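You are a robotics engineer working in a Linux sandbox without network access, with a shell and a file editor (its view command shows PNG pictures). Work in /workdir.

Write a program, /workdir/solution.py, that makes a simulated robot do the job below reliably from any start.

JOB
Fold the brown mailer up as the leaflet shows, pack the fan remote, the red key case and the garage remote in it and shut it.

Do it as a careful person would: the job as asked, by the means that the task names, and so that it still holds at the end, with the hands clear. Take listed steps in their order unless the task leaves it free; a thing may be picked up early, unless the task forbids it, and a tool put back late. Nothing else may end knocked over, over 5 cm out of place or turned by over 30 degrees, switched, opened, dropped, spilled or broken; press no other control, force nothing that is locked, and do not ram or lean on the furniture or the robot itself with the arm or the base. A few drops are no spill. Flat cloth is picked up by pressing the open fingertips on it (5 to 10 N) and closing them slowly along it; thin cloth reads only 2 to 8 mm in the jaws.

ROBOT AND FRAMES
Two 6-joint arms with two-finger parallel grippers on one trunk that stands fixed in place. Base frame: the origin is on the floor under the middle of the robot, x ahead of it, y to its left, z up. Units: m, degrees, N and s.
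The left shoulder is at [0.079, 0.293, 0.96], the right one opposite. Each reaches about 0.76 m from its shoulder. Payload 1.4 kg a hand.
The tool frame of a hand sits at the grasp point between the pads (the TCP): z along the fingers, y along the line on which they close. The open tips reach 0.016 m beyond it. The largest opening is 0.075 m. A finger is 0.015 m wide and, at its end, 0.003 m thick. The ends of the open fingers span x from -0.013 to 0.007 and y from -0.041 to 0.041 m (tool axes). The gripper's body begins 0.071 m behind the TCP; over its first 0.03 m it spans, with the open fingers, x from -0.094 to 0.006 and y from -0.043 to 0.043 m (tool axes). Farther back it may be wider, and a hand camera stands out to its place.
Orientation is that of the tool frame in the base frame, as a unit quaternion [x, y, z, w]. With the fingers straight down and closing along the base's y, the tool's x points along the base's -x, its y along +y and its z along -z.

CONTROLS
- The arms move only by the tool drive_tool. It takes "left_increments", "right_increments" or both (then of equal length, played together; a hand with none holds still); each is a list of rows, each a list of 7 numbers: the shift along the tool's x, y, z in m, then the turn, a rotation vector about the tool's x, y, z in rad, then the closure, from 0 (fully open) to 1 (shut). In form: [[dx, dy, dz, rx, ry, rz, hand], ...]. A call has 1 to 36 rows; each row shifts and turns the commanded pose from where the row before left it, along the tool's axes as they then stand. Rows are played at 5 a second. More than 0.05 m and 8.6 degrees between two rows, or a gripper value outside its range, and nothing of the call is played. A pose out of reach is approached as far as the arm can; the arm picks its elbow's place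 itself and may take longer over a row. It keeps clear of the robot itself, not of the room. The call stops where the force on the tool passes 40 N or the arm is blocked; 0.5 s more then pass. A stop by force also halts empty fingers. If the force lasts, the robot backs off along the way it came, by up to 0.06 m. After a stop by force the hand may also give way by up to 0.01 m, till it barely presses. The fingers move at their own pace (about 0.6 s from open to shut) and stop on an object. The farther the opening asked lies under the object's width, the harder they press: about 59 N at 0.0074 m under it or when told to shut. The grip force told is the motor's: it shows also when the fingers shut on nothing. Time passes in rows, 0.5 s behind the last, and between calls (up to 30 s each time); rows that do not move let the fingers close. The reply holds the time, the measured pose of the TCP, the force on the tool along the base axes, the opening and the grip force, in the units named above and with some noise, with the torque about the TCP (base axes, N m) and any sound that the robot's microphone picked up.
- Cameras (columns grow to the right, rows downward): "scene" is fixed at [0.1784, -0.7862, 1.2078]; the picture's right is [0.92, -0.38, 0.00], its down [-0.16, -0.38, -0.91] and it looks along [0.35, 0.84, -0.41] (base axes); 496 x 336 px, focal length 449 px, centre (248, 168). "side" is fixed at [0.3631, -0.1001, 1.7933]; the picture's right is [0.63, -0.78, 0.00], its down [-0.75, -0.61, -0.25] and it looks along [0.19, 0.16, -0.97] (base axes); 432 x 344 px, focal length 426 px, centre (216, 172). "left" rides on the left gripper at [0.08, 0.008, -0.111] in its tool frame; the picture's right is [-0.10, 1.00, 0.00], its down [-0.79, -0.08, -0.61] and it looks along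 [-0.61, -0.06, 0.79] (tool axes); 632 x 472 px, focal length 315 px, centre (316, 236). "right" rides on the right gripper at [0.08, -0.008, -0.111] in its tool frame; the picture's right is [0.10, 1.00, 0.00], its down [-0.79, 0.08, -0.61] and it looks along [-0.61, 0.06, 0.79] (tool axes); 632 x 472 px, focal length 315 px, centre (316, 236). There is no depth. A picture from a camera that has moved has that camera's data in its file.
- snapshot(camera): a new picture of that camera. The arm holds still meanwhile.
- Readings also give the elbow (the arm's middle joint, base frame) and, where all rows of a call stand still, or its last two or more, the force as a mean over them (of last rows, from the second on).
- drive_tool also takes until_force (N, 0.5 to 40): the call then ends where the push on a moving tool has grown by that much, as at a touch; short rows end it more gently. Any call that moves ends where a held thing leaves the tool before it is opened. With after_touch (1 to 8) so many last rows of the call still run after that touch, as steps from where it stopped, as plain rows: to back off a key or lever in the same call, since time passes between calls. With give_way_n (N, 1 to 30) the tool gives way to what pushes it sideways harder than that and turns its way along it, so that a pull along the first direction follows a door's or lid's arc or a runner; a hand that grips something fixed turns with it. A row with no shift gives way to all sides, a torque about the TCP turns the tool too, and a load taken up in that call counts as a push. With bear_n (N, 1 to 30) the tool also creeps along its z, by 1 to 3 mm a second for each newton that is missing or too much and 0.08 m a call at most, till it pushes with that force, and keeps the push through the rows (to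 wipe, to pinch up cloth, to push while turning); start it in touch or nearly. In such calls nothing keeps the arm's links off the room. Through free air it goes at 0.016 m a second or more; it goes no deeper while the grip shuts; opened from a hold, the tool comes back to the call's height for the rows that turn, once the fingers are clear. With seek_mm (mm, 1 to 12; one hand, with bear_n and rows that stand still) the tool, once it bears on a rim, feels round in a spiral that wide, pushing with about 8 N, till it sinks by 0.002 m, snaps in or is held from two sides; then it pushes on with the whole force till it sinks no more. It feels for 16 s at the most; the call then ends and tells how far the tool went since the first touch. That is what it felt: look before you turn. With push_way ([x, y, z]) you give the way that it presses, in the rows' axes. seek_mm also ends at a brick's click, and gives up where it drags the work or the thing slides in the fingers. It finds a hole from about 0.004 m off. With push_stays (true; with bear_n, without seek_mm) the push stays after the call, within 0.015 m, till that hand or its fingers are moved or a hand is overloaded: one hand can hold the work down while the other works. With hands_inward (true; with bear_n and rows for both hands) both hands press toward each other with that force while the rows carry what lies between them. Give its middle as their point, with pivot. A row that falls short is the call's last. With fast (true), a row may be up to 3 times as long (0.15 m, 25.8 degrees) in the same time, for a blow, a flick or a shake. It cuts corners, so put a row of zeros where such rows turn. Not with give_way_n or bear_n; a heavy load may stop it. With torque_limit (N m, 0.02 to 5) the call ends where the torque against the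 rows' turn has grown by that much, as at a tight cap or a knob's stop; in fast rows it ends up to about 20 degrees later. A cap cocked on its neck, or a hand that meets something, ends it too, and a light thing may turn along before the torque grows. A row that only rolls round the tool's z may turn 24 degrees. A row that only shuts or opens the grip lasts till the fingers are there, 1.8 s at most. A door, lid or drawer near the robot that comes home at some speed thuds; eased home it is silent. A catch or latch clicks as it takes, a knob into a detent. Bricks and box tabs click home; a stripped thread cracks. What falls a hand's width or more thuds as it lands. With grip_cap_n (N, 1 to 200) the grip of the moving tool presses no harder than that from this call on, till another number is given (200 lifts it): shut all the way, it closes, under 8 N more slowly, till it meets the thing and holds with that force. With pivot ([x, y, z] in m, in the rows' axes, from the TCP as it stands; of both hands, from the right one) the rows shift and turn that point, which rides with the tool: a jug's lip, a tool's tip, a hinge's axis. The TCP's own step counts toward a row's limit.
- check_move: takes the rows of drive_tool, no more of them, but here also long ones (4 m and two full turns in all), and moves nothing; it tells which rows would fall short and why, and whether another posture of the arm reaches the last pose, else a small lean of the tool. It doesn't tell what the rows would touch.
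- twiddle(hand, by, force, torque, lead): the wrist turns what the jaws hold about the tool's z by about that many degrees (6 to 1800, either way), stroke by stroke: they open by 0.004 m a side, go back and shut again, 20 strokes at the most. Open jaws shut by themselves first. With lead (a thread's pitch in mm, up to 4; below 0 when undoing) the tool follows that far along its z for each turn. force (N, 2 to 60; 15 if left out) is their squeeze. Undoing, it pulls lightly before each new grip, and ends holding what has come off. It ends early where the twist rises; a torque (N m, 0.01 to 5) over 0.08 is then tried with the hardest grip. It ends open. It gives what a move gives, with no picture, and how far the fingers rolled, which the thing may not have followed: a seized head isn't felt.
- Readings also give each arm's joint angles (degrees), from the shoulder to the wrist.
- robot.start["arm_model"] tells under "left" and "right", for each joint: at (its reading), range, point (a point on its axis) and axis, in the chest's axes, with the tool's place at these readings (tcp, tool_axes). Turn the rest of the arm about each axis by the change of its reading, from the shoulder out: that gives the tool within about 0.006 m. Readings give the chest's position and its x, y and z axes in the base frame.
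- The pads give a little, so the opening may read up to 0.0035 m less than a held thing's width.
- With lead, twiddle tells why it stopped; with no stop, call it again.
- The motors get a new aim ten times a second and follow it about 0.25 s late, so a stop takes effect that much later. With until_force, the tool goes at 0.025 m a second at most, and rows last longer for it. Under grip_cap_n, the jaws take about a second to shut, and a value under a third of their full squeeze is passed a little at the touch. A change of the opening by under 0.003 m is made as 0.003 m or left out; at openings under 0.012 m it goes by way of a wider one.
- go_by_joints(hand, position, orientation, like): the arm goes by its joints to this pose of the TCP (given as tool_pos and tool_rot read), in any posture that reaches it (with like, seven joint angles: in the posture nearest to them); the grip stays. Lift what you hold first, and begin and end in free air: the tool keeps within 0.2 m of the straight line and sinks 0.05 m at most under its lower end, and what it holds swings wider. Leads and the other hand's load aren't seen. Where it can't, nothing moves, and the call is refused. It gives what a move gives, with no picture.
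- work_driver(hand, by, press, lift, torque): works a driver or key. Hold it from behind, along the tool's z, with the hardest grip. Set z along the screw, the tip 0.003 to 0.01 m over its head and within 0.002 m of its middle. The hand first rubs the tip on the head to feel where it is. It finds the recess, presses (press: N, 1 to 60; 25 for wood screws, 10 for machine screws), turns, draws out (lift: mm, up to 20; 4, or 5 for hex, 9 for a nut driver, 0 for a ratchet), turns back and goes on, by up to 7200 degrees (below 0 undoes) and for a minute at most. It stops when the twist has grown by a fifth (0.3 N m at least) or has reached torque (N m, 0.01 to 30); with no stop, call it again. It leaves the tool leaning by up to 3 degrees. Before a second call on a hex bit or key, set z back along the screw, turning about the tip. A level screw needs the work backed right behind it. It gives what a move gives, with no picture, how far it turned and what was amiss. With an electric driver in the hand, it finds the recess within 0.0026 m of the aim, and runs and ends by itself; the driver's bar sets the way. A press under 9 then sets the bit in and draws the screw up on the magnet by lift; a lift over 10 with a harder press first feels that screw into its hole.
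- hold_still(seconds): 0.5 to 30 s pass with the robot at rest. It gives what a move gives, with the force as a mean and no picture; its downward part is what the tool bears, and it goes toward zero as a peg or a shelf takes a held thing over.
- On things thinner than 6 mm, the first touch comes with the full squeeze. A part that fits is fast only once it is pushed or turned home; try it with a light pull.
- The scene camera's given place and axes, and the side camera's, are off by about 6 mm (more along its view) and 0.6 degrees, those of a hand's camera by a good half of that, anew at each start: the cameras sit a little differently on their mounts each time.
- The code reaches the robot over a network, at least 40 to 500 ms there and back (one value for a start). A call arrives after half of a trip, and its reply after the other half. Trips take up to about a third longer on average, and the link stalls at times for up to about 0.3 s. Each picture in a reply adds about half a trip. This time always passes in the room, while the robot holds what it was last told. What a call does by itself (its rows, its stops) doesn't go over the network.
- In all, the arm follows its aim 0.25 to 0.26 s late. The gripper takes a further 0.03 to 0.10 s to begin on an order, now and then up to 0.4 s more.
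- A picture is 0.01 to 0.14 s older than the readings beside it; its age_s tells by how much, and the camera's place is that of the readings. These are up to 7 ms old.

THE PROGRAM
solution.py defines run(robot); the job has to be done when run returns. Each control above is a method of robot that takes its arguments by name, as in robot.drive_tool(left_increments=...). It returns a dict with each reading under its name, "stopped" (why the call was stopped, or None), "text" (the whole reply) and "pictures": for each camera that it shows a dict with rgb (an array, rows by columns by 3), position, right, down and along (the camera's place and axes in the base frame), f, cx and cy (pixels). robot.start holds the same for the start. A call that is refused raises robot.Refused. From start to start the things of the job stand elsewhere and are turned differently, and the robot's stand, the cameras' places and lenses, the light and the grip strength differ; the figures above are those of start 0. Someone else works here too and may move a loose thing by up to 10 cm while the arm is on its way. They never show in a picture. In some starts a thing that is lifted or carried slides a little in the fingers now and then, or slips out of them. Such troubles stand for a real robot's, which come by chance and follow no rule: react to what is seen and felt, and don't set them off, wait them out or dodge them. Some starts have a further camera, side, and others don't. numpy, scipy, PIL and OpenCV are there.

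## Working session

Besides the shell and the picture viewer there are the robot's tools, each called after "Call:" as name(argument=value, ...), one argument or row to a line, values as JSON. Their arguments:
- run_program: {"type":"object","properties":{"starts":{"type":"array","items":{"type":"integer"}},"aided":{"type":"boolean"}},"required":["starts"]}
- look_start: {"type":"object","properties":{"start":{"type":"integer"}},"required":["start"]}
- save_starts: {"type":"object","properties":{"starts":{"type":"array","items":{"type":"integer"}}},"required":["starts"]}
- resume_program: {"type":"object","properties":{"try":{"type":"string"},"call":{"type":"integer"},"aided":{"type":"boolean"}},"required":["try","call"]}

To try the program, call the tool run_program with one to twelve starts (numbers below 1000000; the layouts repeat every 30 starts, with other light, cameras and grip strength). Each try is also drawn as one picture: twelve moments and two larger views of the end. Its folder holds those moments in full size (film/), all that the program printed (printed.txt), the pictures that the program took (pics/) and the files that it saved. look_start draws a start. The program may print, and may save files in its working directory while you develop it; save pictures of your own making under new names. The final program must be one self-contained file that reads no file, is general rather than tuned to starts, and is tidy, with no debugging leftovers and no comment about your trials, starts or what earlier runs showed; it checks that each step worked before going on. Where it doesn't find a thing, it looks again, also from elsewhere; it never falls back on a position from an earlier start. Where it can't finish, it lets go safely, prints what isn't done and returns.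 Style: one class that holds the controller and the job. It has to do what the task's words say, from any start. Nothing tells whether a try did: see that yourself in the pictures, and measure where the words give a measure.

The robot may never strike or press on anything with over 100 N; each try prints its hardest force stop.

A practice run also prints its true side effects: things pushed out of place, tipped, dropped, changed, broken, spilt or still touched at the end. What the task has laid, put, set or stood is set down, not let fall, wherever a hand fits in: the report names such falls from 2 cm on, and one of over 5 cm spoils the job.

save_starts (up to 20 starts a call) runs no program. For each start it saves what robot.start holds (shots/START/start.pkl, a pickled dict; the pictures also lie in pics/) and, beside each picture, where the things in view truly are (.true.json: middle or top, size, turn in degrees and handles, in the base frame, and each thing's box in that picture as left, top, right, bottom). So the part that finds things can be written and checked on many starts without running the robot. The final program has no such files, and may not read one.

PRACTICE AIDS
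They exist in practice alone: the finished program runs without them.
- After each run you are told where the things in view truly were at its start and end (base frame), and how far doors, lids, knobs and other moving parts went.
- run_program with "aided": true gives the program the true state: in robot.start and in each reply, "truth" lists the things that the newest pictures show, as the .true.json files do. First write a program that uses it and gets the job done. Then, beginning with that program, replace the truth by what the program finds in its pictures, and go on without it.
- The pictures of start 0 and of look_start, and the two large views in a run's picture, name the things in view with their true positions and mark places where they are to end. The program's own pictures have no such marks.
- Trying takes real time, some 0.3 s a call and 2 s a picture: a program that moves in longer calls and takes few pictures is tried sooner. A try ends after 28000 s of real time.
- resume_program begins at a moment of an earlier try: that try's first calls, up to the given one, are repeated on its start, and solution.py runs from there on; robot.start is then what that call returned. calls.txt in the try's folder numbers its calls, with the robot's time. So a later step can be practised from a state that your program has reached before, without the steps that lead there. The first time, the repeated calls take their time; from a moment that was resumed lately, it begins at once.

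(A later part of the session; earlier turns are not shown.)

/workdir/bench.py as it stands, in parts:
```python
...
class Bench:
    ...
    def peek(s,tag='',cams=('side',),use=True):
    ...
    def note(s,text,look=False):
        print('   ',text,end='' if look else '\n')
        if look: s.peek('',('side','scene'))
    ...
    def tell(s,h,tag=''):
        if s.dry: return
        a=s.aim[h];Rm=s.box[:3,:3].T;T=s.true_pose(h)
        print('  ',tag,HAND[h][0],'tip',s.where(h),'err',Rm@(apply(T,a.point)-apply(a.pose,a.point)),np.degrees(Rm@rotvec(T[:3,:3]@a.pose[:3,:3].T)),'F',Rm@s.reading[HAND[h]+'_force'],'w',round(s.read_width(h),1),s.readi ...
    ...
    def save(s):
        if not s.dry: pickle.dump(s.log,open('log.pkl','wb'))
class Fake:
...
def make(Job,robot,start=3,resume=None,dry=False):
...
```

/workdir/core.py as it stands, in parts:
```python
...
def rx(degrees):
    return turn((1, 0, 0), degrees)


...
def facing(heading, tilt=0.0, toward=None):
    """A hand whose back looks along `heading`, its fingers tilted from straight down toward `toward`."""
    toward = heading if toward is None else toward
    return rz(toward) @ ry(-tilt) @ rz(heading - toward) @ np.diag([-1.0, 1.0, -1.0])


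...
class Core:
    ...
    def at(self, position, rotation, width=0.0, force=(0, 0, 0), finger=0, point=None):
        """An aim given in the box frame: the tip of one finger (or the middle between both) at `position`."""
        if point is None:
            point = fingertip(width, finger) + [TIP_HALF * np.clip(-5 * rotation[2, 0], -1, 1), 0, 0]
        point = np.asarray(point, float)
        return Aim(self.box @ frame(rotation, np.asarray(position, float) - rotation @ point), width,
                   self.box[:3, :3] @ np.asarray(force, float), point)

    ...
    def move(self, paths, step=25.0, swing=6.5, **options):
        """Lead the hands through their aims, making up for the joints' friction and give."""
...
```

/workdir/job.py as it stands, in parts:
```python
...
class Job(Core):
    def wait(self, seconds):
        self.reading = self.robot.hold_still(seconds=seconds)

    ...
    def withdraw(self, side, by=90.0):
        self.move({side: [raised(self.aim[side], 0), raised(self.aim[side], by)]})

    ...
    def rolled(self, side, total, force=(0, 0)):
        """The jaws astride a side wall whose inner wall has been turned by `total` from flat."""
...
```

View /workdir/v/a.png

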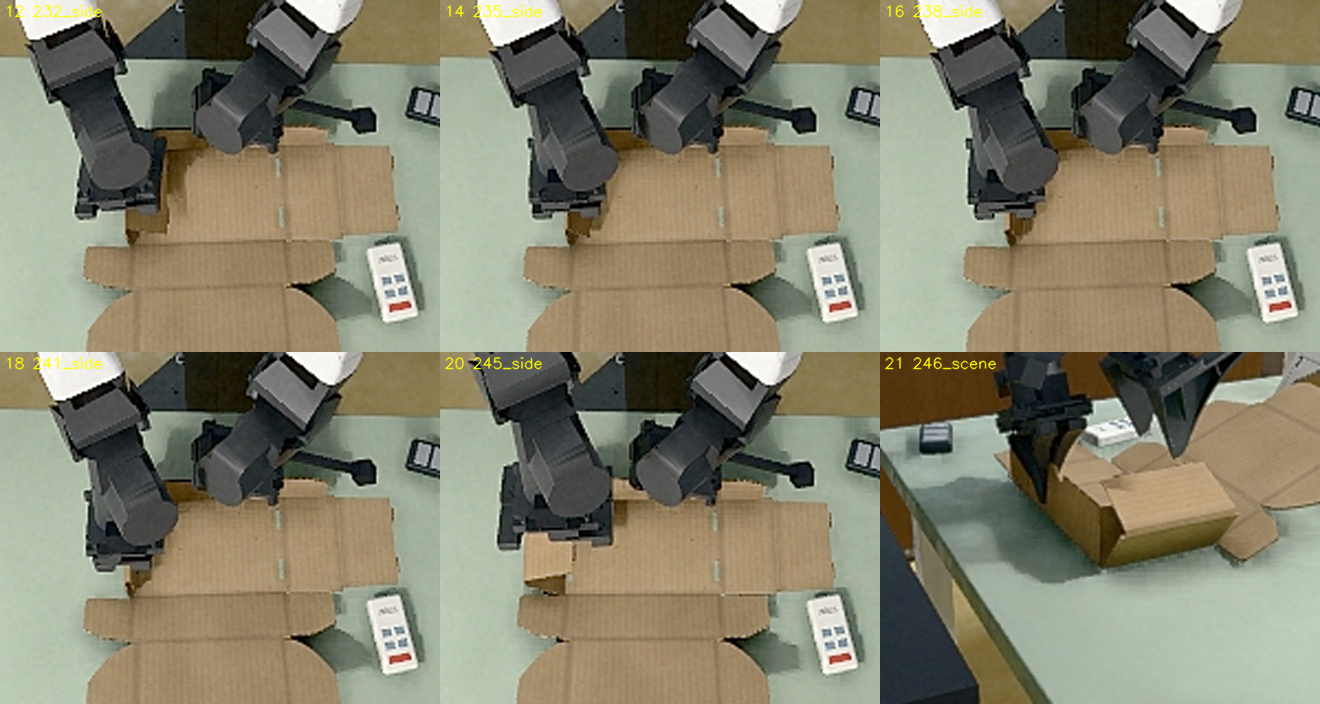

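```bash
cd /workdir && cat > solution.py <<'EOF'
import sys; sys.path.insert(0,'/workdir')
from bench import *
from job import *
def run(robot,dry=False):
    d=make(Job,robot,3,resume=(32,'rolled'),dry=dry)
    try: job(d)
    finally: d.save()
def job(d):
    k=d.rolled(-1,270,(0,3))._replace(width=0)
    d.move({-1:[k]*3},grip_cap_n=25);d.wait(6);d.tell(-1);d.peek('hard')
    d.move({-1:[d.rolled(-1,c,(1,1)) for c in np.linspace(270,180,10)]},step=6,swing=4);d.peek('180')
    for a,b in ((180,210),(210,235),(235,255),(255,270)):
        d.move({-1:[d.rolled(-1,c,(1,2)) for c in np.linspace(a,b,4)]},step=6,swing=4);d.peek(f'{b}')
    def drag(out,down,w=16,lean=-9): return d.at((0,-83.5,16),rx(lean)@facing(0,25),w,(0,-out,-down),1)
    d.move({-1:[drag(2,0)]*3},grip_cap_n=10);d.tell(-1);d.peek('lean')
    for out,down in ((5,6),(8,12),(11,18),(14,24)):
        d.move({-1:[drag(out,down,8)]*3});d.tell(-1);d.peek(f'{out} {down}')
    d.move({-1:[drag(0,0,8),drag(0,0,40),drag(0,0,60),drag(0,0,60),drag(0,0,60)]});d.withdraw(-1);d.note('free',True)
if __name__=='__main__': run(Fake(),True)
EOF
python3 solution.py 2>&1| cut -c1-200 | grep -E "HANDS|UNREACH|LIMIT|PLATF|TABLE|Err"
```

```text
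  WARN 207 HANDS -16 ('w2', 'w2'); touch l FW -1 fing+1; touch r RO -1 fing-1; touch r RT -1 fing-1; touch r RI -1 fing+1
  WARN 208 HANDS -20 ('w2', 'w2'); touch l FW -1 fing+1; touch r RFE -1 fing-1; touch r RO -1 fing-1; touch r RT -1 fing-1; touch r RI -1 fing-1
  WARN 209 HANDS -20 ('w2', 'w2'); touch l FW -1 fing+1; touch r RFE -1 fing-1; touch r RO 0 fing-1; touch r RT 2 fing-1; touch r RI -1 fing-1
  WARN 210 HANDS -20 ('w2', 'w2'); touch l FW -1 fing+1; touch r RFE -1 fing-1; touch r RO 0 fing-1; touch r RT 2 fing-1; touch r RI -1 fing-1
  WARN 211 HANDS -20 ('w2', 'w2'); touch l FW -1 fing+1; touch r RFE -1 fing-1; touch r RO 0 fing-1; touch r RT 2 fing-1; touch r RI -1 fing-1
  WARN 212 HANDS -20 ('w2', 'w2'); touch l FW -1 fing+1; touch r RFE -1 fing-1; touch r RO 0 fing-1; touch r RT 2 fing-1; touch r RI -1 fing-1
  WARN 213 HANDS 8 ('w2', 'w2'); touch l FW -1 fing+1; touch r RI -1 fing+1; touch r RT 3 fing+1
```

```bash
cd /workdir && python3 - <<'EOF'
s=open('/workdir/solution.py').read()
s=s.replace("    def drag(","    d.move({1:d.at((-59,47,6),facing(-90,38),0,(0,0,-8))},swing=3);d.peek('L lean')\n    def drag(")
open('/workdir/solution.py','w').write(s)
EOF
python3 solution.py 2>&1| cut -c1-60 | grep -E "HANDS|UNREACH|LIMIT|PLATF|TABLE|Err"
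```

```text
(no output)
```

Call:
resume_program(
  try="032_start3",
  call=199,
  aided=true,
)

```text
start 3: the program ran to its end; ended at 401 s after 29 calls; force stops 0; side effects: parcel front is still touched; parcel right side is still touched; parcel right inner is still touched; picture: runs/033_start3/film.png
truly, at the start (base frame, m): brown mailer middle [0.422, -0.046, 0.741], turned -88.0 degrees; fan remote middle [0.529, 0.18, 0.748], turned -78.0 degrees; brown mailer inside top [0.426, -0.046, 0.743], turned -88.0 degrees; red key case middle [0.342, -0.4, 0.748], turned 69.0 degrees; garage remote middle [0.316, 0.246, 0.748], turned 164.0 degrees; brown mailer right front ear middle [0.337, -0.165, 0.741], turned to -0.0 degrees (shut 90.0, open 0.0); brown mailer front wall middle [0.332, -0.049, 0.741], turned to 0.0 degrees (shut 90.0, open 0.0); brown mailer left front ear middle [0.328, 0.067, 0.741], turned to -0.0 degrees (shut 90.0, open 0.0); brown mailer right outer wall middle [0.427, -0.171, 0.741], turned to -0.0 degrees (shut 90.0, open 0.0); brown mailer right wall top middle [0.428, -0.206, 0.741], turned to 0.0 degrees (shut 90.0, open 0.0); brown mailer left wall top middle [0.416, 0.114, 0.741], turned to 0.0 degrees (shut 90.0, open 0.0); brown mailer left outer wall middle [0.417, 0.079, 0.741], turned to -0.0 degrees (shut 90.0, open 0.0); brown mailer left inner wall middle [0.415, 0.148, 0.741], turned to 0.0 degrees (shut 90.0, open 0.0); brown mailer right inner wall middle [0.429, -0.24, 0.741], turned to 0.0 degrees (shut 90.0, open 0.0); brown mailer right back ear middle [0.515, -0.159, 0.741], turned to 0.0 degrees (shut 90.0, open 0.0); brown mailer back wall middle [0.513, -0.042, 0.741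], turned to -0.0 degrees (shut 90.0, open 0.0)
truly, at the end (base frame, m): brown mailer middle [0.437, -0.06, 0.78], turned -90.0 degrees; fan remote middle [0.532, 0.181, 0.748], turned -77.0 degrees; brown mailer inside top [0.441, -0.06, 0.782], turned -90.0 degrees; red key case middle [0.342, -0.4, 0.748], turned 69.0 degrees; garage remote middle [0.316, 0.246, 0.748], turned 164.0 degrees; brown mailer right wall top middle [0.432, -0.132, 0.865], turned to 48.0 degrees (shut 90.0, open 0.0); brown mailer right inner wall middle [0.434, -0.133, 0.836], turned to 124.5 degrees (shut 90.0, open 0.0); brown mailer right outer wall middle [0.435, -0.143, 0.833], turned to 90.4 degrees (shut 90.0, open 0.0); brown mailer right front ear middle [0.401, -0.14, 0.829], turned to 90.0 degrees (shut 90.0, open 0.0); brown mailer front wall middle [0.376, -0.053, 0.807], turned to 88.7 degrees (shut 90.0, open 0.0); brown mailer left front ear middle [0.377, 0.059, 0.778], turned to 0.2 degrees (shut 90.0, open 0.0); brown mailer left outer wall middle [0.438, 0.062, 0.752], turned to 2.5 degrees (shut 90.0, open 0.0); brown mailer right back ear middle [0.522, -0.169, 0.827], turned to 3.4 degrees (shut 90.0, open 0.0); brown mailer left wall top middle [0.438, 0.096, 0.745], turned to 7.0 degrees (shut 90.0, open 0.0); brown mailer back wall middle [0.524, -0.056, 0.798], turned to 23.5 degrees (shut 90.0, open 0.0); brown mailer left inner wall middle [0.438, 0.13, 0.745], turned to 4.2 degrees (shut 90.0, open 0.0)
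truly, parts that move: brown mailer right front ear turns from 90 (shut) to 0 (open) degrees: -0 at the start, -0 to 90.2 on the way, 90 at the end; brown mailer front wall turns from 90 (shut) to 0 (open) degrees: 0 at the start, 0 to 88.7 on the way, 88.7 at the end; brown mailer left front ear turns from 90 (shut) to 0 (open) degrees: -0 at the start, -0 to 0.2 on the way, 0.2 at the end; brown mailer right outer wall turns from 90 (shut) to 0 (open) degrees: -0 at the start, -0 to 90.5 on the way, 90.4 at the end; brown mailer right wall top turns from 90 (shut) to 0 (open) degrees: 0 at the start, -0.2 to 58 on the way, 48 at the end; brown mailer left wall top turns from 90 (shut) to 0 (open) degrees: 0 at the start, 0 to 7 on the way, 7 at the end; brown mailer left outer wall turns from 90 (shut) to 0 (open) degrees: -0 at the start, -0 to 2.5 on the way, 2.5 at the end; brown mailer left inner wall turns from 90 (shut) to 0 (open) degrees: 0 at the start, 0 to 4.2 on the way, 4.2 at the end
41], 3.0, 0)
  [4] 255 t 384.3 FW88 BW24 RFE90 RBE3 RO90 RT45 RI122 | ([0.427, -0.035, 0.741], 3.0, 0)
  [5] 270 t 386.3 FW88 BW24 RFE90 RBE3 RO90 RT54 RI124 | ([0.427, -0.035, 0.741], 3.0, 0)
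  STOP 213 stopped in row 1 (right hand): the held thing left the tool; the commanded pose is now the measured one
  [6] L lean t 387.9 FW88 BW24 RFE90 RBE3 RO90 RT57 RI122 | ([0.428, -0.035, 0.742], 3.0, 0)
  WARN 215 HANDS -16 ('w2', 'w2')
    r tip [ -3.2 -84.2  22.1] err [-3.2 -0.7  6.1] [ 1.3  0.6 -0.5] F [-2.3 -0.1  1.3] w 16.3 1.1
  [7] lean t 389.9 FW88 BW24 RFE90 RBE3 RO90 RT53 RI122 | ([0.428, -0.036, 0.742], 2.0, 0)
  WARN 217 HANDS -21 ('w2', 'w2')
  STOP 217 stopped in row 2 (right hand): the held thing left the tool; the commanded pose is now the measured one
  ! 217 right hand out of reach, approached as far as the arm can: row 1 (row 1: the arm would meet the other arm; short by 0.01 m and 2.0 degrees)
    r tip [  5.2 -92.1  26.2] err [0. 0. 0.] [0. 0. 0.] F [-0.4  2.  -0.3] w 13.3 3.1
  [8] 5 6 t 391.5 FW88 BW24 RFE90 RBE3 RO90 RT55 RI121 | ([0.43, -0.036, 0.742], 2.0, 0)
  WARN 219 HANDS -20 ('w2', 'w2')
  ! 219 right hand out of reach, approached as far as the arm can: row 1 (row 1: the arm would meet the other arm; short by 0.015 m and 3.0 degrees)
    r tip [  3.6 -90.9  26.1] err [0. 0. 0.] [0. 0. 0.] F [-1.4 -1.5  0.6] w 11.8 4.8
  [9] 8 12 t 392.9 FW88 BW24 RFE90 RBE3 RO90 RT57 RI121 | ([0.43, -0.036, 0.742], 3.0, 0)
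  WARN 221 HANDS -19 ('w2', 'w2')
  ! 221 right hand out of reach, approached as far as the arm can: row 1 (row 1: the arm would meet the other arm; short by 0.016 m and 3.0 degrees)
    r tip [  2.  -91.   26.1] err [0. 0. 0.] [0. 0. 0.] F [-1.2 -1.9  0.5] w 11.8 4.2
  [10] 11 18 t 394.2 FW88 BW24 RFE90 RBE3 RO90 RT58 RI121 | ([0.43, -0.035, 0.742], 3.0, 0)
  WARN 223 HANDS -20 ('w2', 'w2')
  ! 223 right hand out of reach, approached as far as the arm can: row 1 (row 1: the arm would meet the other arm; short by 0.015 m and 4.0 degrees)
    r tip [  1.9 -92.   26.1] err [0. 0. 0.] [0. 0. 0.] F [-0.9 -1.5  0.3] w 11.8 3.8
  [11] 14 24 t 395.6 FW88 BW24 RFE90 RBE3 RO90 RT58 RI121 | ([0.43, -0.035, 0.742], 3.0, 0)
  WARN 225 HANDS -20 ('w2', 'w2')
  ! 225 right hand out of reach, approached as far as the arm can: row 1 (row 1: the arm would meet the other arm; short by 0.012 m and 4.0 degrees)
  WARN 226 HANDS -6 ('w2', 'w2')
    free  [13]  t 399.8 FW89 BW24 LO2 LT7 LI4 RFE90 RBE3 RO90 RT48 RI124 | ([0.437, -0.06, 0.78], 0.0, 14)
```

```bash
cd /workdir && ls && cat core.py
```

```text
__pycache__
bench.py
col.py
core.py
crop.py
dev.py
dev2.py
fit0.py
fit1.py
fit2.py
fit3.py
fitcol.py
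job.py
kin.py
log.pkl
mont.py
old
pics
plot.py
pm.py
prim.py
reach.py
runs
shots
solution.py
start0
v
"""Fold a roll-end mailer, pack three things in it and shut it.

Lengths are in millimetres and angles in degrees unless a name says otherwise.
The box frame has its origin under the middle of the mailer's floor, x toward
the lid, y to the left and z up. A side is +1 (left) or -1 (right); it names
both a hand and a half of the mailer.
"""
from collections import namedtuple

import cv2
import numpy as np
from scipy.ndimage import map_coordinates
from scipy.spatial.transform import Rotation

LEFT, RIGHT = 1, -1
SIDES = (LEFT, RIGHT)
HAND = {LEFT: 'left', RIGHT: 'right'}
TABLE = 740.0
CARD = 3.0
OPEN = 75.0
TIP = np.array([-3.0, 0.0, 16.0])
TIP_HALF = 5.5
JOINTS = [0, 1, 3, 4, 5, 6]
FRICTION = np.radians([0.3, 0.7, 0.6, 0.35, 0.38, 0.38])
STIFFNESS = np.array([80e3, 80e3, 80e3, 10e3, 10e3, 10e3])

# A hand's aim: tool pose, jaw opening, the force it exerts and where (tool axes).
Aim = namedtuple('Aim', 'pose width force point')


def turn(axis, degrees):
    x, y, z = axis
    c, s = np.cos(np.radians(degrees)), np.sin(np.radians(degrees))
    k = 1 - c
    return np.array([[c + x * x * k, x * y * k - z * s, x * z * k + y * s],
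                     [y * x * k + z * s, c + y * y * k, y * z * k - x * s],
                     [z * x * k - y * s, z * y * k + x * s, c + z * z * k]])


def rx(degrees):
    return turn((1, 0, 0), degrees)


def ry(degrees):
    return turn((0, 1, 0), degrees)


def rz(degrees):
    return turn((0, 0, 1), degrees)


def frame(rotation=np.eye(3), position=(0, 0, 0)):
    pose = np.eye(4)
    pose[:3, :3], pose[:3, 3] = rotation, position
    return pose


def inverse(pose):
    return frame(pose[:3, :3].T, -pose[:3, :3].T @ pose[:3, 3])


def apply(pose, points):
    return np.asarray(points, float) @ pose[:3, :3].T + pose[:3, 3]


def rotvec(rotation):
    return Rotation.from_matrix(rotation).as_rotvec()


def spin(vector):
    return Rotation.from_rotvec(vector).as_matrix()


def apart(a, b):
    return np.linalg.norm(a[:3, 3] - b[:3, 3]), np.degrees(np.linalg.norm(rotvec(a[:3, :3].T @ b[:3, :3])))


def facing(heading, tilt=0.0, toward=None):
    """A hand whose back looks along `heading`, its fingers tilted from straight down toward `toward`."""
    toward = heading if toward is None else toward
    return rz(toward) @ ry(-tilt) @ rz(heading - toward) @ np.diag([-1.0, 1.0, -1.0])


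def fingertip(width, finger):
    return TIP + [0, finger * (width / 2 + 1.5), 0]


def between(a, b, t):
    """The aim part way from a to b; the working point goes in a straight line."""
    rotation = a.pose[:3, :3] @ spin(t * rotvec(a.pose[:3, :3].T @ b.pose[:3, :3]))
    point = a.point + t * (b.point - a.point)
    start, end = apply(a.pose, a.point), apply(b.pose, b.point)
    return Aim(frame(rotation, start + t * (end - start) - rotation @ point),
               a.width + t * (b.width - a.width), a.force + t * (b.force - a.force), point)


def cut_pattern():
    """Each panel of the flat blank: (parent, point on its crease, crease axis, outline)."""
    def whole(half):
        return half + [(x, -y) for x, y in half[::-1] if y]

    panels = {
        'floor': (None, None, None, whole([(-59, 93.2), (59, 93.2)])),
        'front': ('floor', (-59, 0), (0, 1, 0), whole([(-112.5, 0), (-115.3, 6.7), (-122, 9.5), (-122, 90), (-59, 90)])),
        'back': ('floor', (59, 0), (0, -1, 0), whole([(59, 90), (122, 90)])),
        'lid': ('back', (122, 0), (0, -1, 0), whole([(122, 82), (236.5, 82)])),
        'flap': ('lid', (236.5, 0), (0, -1, 0), whole([(236.5, 76.5), (273, 76.5), (283, 74), (290.5, 67), (293.3, 57)])),
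    }
    ear = [(63, 90), (63, 143.5), (105, 143.5), (118.5, 119), (120, 90)]
    tab = [(41, 223.3), (40, 226), (22, 226), (21, 223.3)]
    halves = {
        'front ear': ('front', 90, [(-x, y) for x, y in ear]),
        'back ear': ('back', 90, ear),
        'outer': ('floor', 93.2, [(-60.5, 93.2), (-60.5, 156.3), (60.5, 156.3), (60.5, 93.2)]),
        'top': ('outer', 156.3, [(-56.5, 156.3), (-56, 163.2), (56, 163.2), (56.5, 156.3)]),
        'inner': ('top', 163.2, [(56, 163.2), (53.5, 223.3)] + tab + [(-x, y) for x, y in tab[::-1]]
                  + [(-53.5, 223.3), (-56, 163.2)]),
        'wing': ('lid', 82, [(125, 82), (129.5, 95), (141, 110), (156, 124), (172.5, 135), (211, 135), (230, 82)]),
    }
    for side in SIDES:
        for name, (parent, crease, outline) in halves.items():
            panels[name, side] = ((parent, side) if parent in halves else parent, (0, side * crease), (side, 0, 0),
                                  [(x, side * y) for x, y in outline])
    return panels


PANELS = cut_pattern()


def folded(angles):
    """For each panel, the move from where it lies in the flat blank to where it is at these crease angles."""
    poses = {'floor': np.eye(4)}
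    for name, (parent, point, axis, _) in PANELS.items():
        if parent is not None:
            rotation, point = turn(axis, angles.get(name, 0.0)), np.array([*point, CARD / 2])
            poses[name] = poses[parent] @ frame(rotation, point - rotation @ point)
    return poses


class Unfinished(Exception):
    pass


class Core:
    def __init__(self, robot):
        self.robot, self.reading = robot, robot.start
        self.chain = {side: self.read_chain(robot.start, side) for side in SIDES}
        self.offset = {side: np.zeros(6) for side in SIDES}
        self.mount = {side: np.eye(4) for side in SIDES}
        self.box = np.eye(4)
        self.angles = {name: 0.0 for name in PANELS if name != 'floor'}
        self.command, self.joints, self.lead, self.aim = {}, {}, {}, {}
        for side in SIDES:
            self.take_over(side)

    # ---- the arms -------------------------------------------------------------------------------

    @staticmethod
    def read_chain(start, side):
        model, chest = start['arm_model'][HAND[side]], np.array(start['chest position'])
        axes = np.array(model['axis'])[JOINTS]
        return dict(at=np.radians(model['at'])[JOINTS], range=np.radians(model['range'])[JOINTS],
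                    points=1000 * (np.array(model['point'])[JOINTS] + chest),
                    axes=axes / np.linalg.norm(axes, axis=1)[:, None],
                    tool=frame(Rotation.from_matrix(np.array(model['tool_axes']).T).as_matrix(),
                               1000 * (np.array(model['tcp']) + chest)))

    def forward(self, side, joints):
        """The tool pose and the joints' points and axes of the arm as it is drawn."""
        chain, rotation, shift, points, axes = self.chain[side], np.eye(3), np.zeros(3), [], []
        for point, axis, angle in zip(chain['points'], chain['axes'], np.degrees(joints - chain['at'])):
            points.append(rotation @ point + shift)
            axes.append(rotation @ axis)
            step = turn(axis, angle)
            shift, rotation = shift + rotation @ (point - step @ point), rotation @ step
        return frame(rotation, shift) @ chain['tool'], np.array(points), np.array(axes)

    def solve(self, side, pose, joints):
        """Joint angles near `joints` for a tool pose, and by how much they miss it."""
        limits = self.chain[side]['range']
        for _ in range(40):
            tool, points, axes = self.forward(side, joints)
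            miss = np.r_[pose[:3, 3] - tool[:3, 3], 200 * rotvec(pose[:3, :3] @ tool[:3, :3].T)]
            if np.linalg.norm(miss) < 0.02:
                break
            jacobian = np.r_[np.cross(axes, tool[:3, 3] - points).T, 200 * axes.T]
            step = jacobian.T @ np.linalg.solve(jacobian @ jacobian.T + 10 * np.eye(6), miss)
            joints = np.clip(joints + step * min(1, 0.4 / np.abs(step).max()), *limits.T)
        return joints, np.linalg.norm(miss)

    def read_pose(self, side):
        return frame(Rotation.from_quat(self.reading[HAND[side] + '_tool_rot']).as_matrix(),
                     1000 * np.array(self.reading[HAND[side] + '_tool_pos']))

    def read_joints(self, side):
        rough = np.radians(self.reading[HAND[side] + '_joint angles'])[JOINTS]
        return self.solve(side, self.read_pose(side), rough)[0]

    def read_width(self, side):
        return 1000 * self.reading[HAND[side] + '_grip_width']

    def true_pose(self, side, joints=None):
        """Where the tool really is when the joints read so."""
        joints = self.read_joints(side) if joints is None else joints
        return self.mount[side] @ self.forward(side, joints + self.offset[side])[0]

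    def joints_for(self, side, pose, near):
        joints, miss = self.solve(side, inverse(self.mount[side]) @ pose, near + self.offset[side])
        return joints - self.offset[side], miss

    def take_over(self, side):
        """Go on from where the hand stands."""
        self.command[side], self.joints[side], self.lead[side] = self.read_pose(side), self.read_joints(side), np.zeros(6)
        self.aim[side] = Aim(self.true_pose(side), min(OPEN, self.read_width(side)), np.zeros(3), TIP)

    def at(self, position, rotation, width=0.0, force=(0, 0, 0), finger=0, point=None):
        """An aim given in the box frame: the tip of one finger (or the middle between both) at `position`."""
        if point is None:
            point = fingertip(width, finger) + [TIP_HALF * np.clip(-5 * rotation[2, 0], -1, 1), 0, 0]
        point = np.asarray(point, float)
        return Aim(self.box @ frame(rotation, np.asarray(position, float) - rotation @ point), width,
                   self.box[:3, :3] @ np.asarray(force, float), point)

    def where(self, side, point=None):
        """The hand's working point in the box frame."""
        return apply(inverse(self.box) @ self.true_pose(side), self.aim[side].point if point is None else point)

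    def sample(self, paths, step, swing):
        """Cut the hands' lists of aims into equally many short steps."""
        steps = {side: [self.aim[side]] for side in paths}
        for index in range(max(map(len, paths.values()))):
            legs = {side: (steps[side][-1], path[min(index, len(path) - 1)]) for side, path in paths.items()}
            count = 1
            for a, b in legs.values():
                distance, angle = apart(a.pose, b.pose)
                count = max(count, int(np.ceil(max(distance / step, angle / swing, np.linalg.norm(a.force - b.force) / 3))))
            for side, leg in legs.items():
                steps[side] += [between(*leg, (i + 1) / count) for i in range(count)]
        return {side: path[1:] for side, path in steps.items()}

    def rows_to(self, side, joints, width, count=1):
        """The rows that bring the commanded pose to these joint angles."""
        goal = self.forward(side, joints)[0]
        start, rows = Aim(self.command[side], 0, 0, np.zeros(3)), []
        for i in range(count):
            pose = between(start, start._replace(pose=goal), (i + 1) / count).pose
            change = inverse(self.command[side]) @ pose
            rows.append([float(v) for v in (*change[:3, 3] / 1000, *rotvec(change[:3, :3]), np.clip(1 - width / OPEN, 0, 1))])
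            self.command[side] = pose
        return rows

    def move(self, paths, step=25.0, swing=6.5, **options):
        """Lead the hands through their aims, making up for the joints' friction and give."""
        steps = self.sample({side: path if isinstance(path, list) else [path] for side, path in paths.items()}, step, swing)
        rows = {side: [] for side in steps}
        for aims in zip(*steps.values()):
            goals = {}
            for side, aim in zip(steps, aims):
                joints, miss = self.joints_for(side, aim.pose, self.joints[side])
                self.note_miss(side, joints, miss)
                self.lead[side] = np.clip(self.lead[side] + 6 * (joints - self.joints[side]), -FRICTION, FRICTION)
                self.joints[side], self.aim[side] = joints, aim
                tool, points, axes = self.forward(side, joints + self.offset[side])
                torque = np.cross(axes, apply(tool, aim.point) - points) @ aim.force
                goals[side] = joints + self.lead[side] + torque / STIFFNESS
            self.note_step()
            gaps = [apart(self.command[side], self.forward(side, goal)[0]) for side, goal in goals.items()]
            count = int(max(max(distance / 49, angle / 8.5) for distance, angle in gaps)) + 1
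            for side, goal in goals.items():
                rows[side] += self.rows_to(side, goal, self.aim[side].width, count)
        return self.drive(rows, **options)

    def note_miss(self, side, joints, miss):
        pass

    def note_step(self):
        pass

    def drive(self, rows, **options):
        for first in range(0, max(map(len, rows.values())), 36):
            self.reading = self.robot.drive_tool(
                **{HAND[side] + '_increments': part[first:first + 36] for side, part in rows.items()}, **options)
            if self.reading['stopped'] or any('out of reach' in key for key in self.reading):
                for side in rows:
                    self.take_over(side)
                return False
        return True

    def settle(self, side, tolerance=1.5):
        """Nudge a free hand until it reads where it is meant to be."""
        for _ in range(3):
            if apart(self.true_pose(side), self.aim[side].pose)[0] < tolerance:
                return
            error = self.joints[side] - self.read_joints(side)
            lead = self.lead[side] + error
            lead = np.where(np.sign(error) * lead > FRICTION, lead, FRICTION * np.sign(error))
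            self.lead[side] = np.where(np.abs(error) > np.radians(0.1), lead, self.lead[side])
            self.drive({side: self.rows_to(side, self.joints[side] + self.lead[side], self.aim[side].width, 2)})

    def lag(self, side, way):
        """How far the working point stays behind its aim along `way` (box frame), and the force that this takes up."""
        aim, way = self.aim[side], self.box[:3, :3] @ way
        tool, points, axes = self.forward(side, self.joints[side] + self.offset[side])
        levers = np.cross(axes, apply(tool, aim.point) - points) @ way
        behind = (apply(aim.pose, aim.point) - apply(self.true_pose(side), aim.point)) @ way
        return behind, behind / np.sum(levers ** 2 / STIFFNESS)
```

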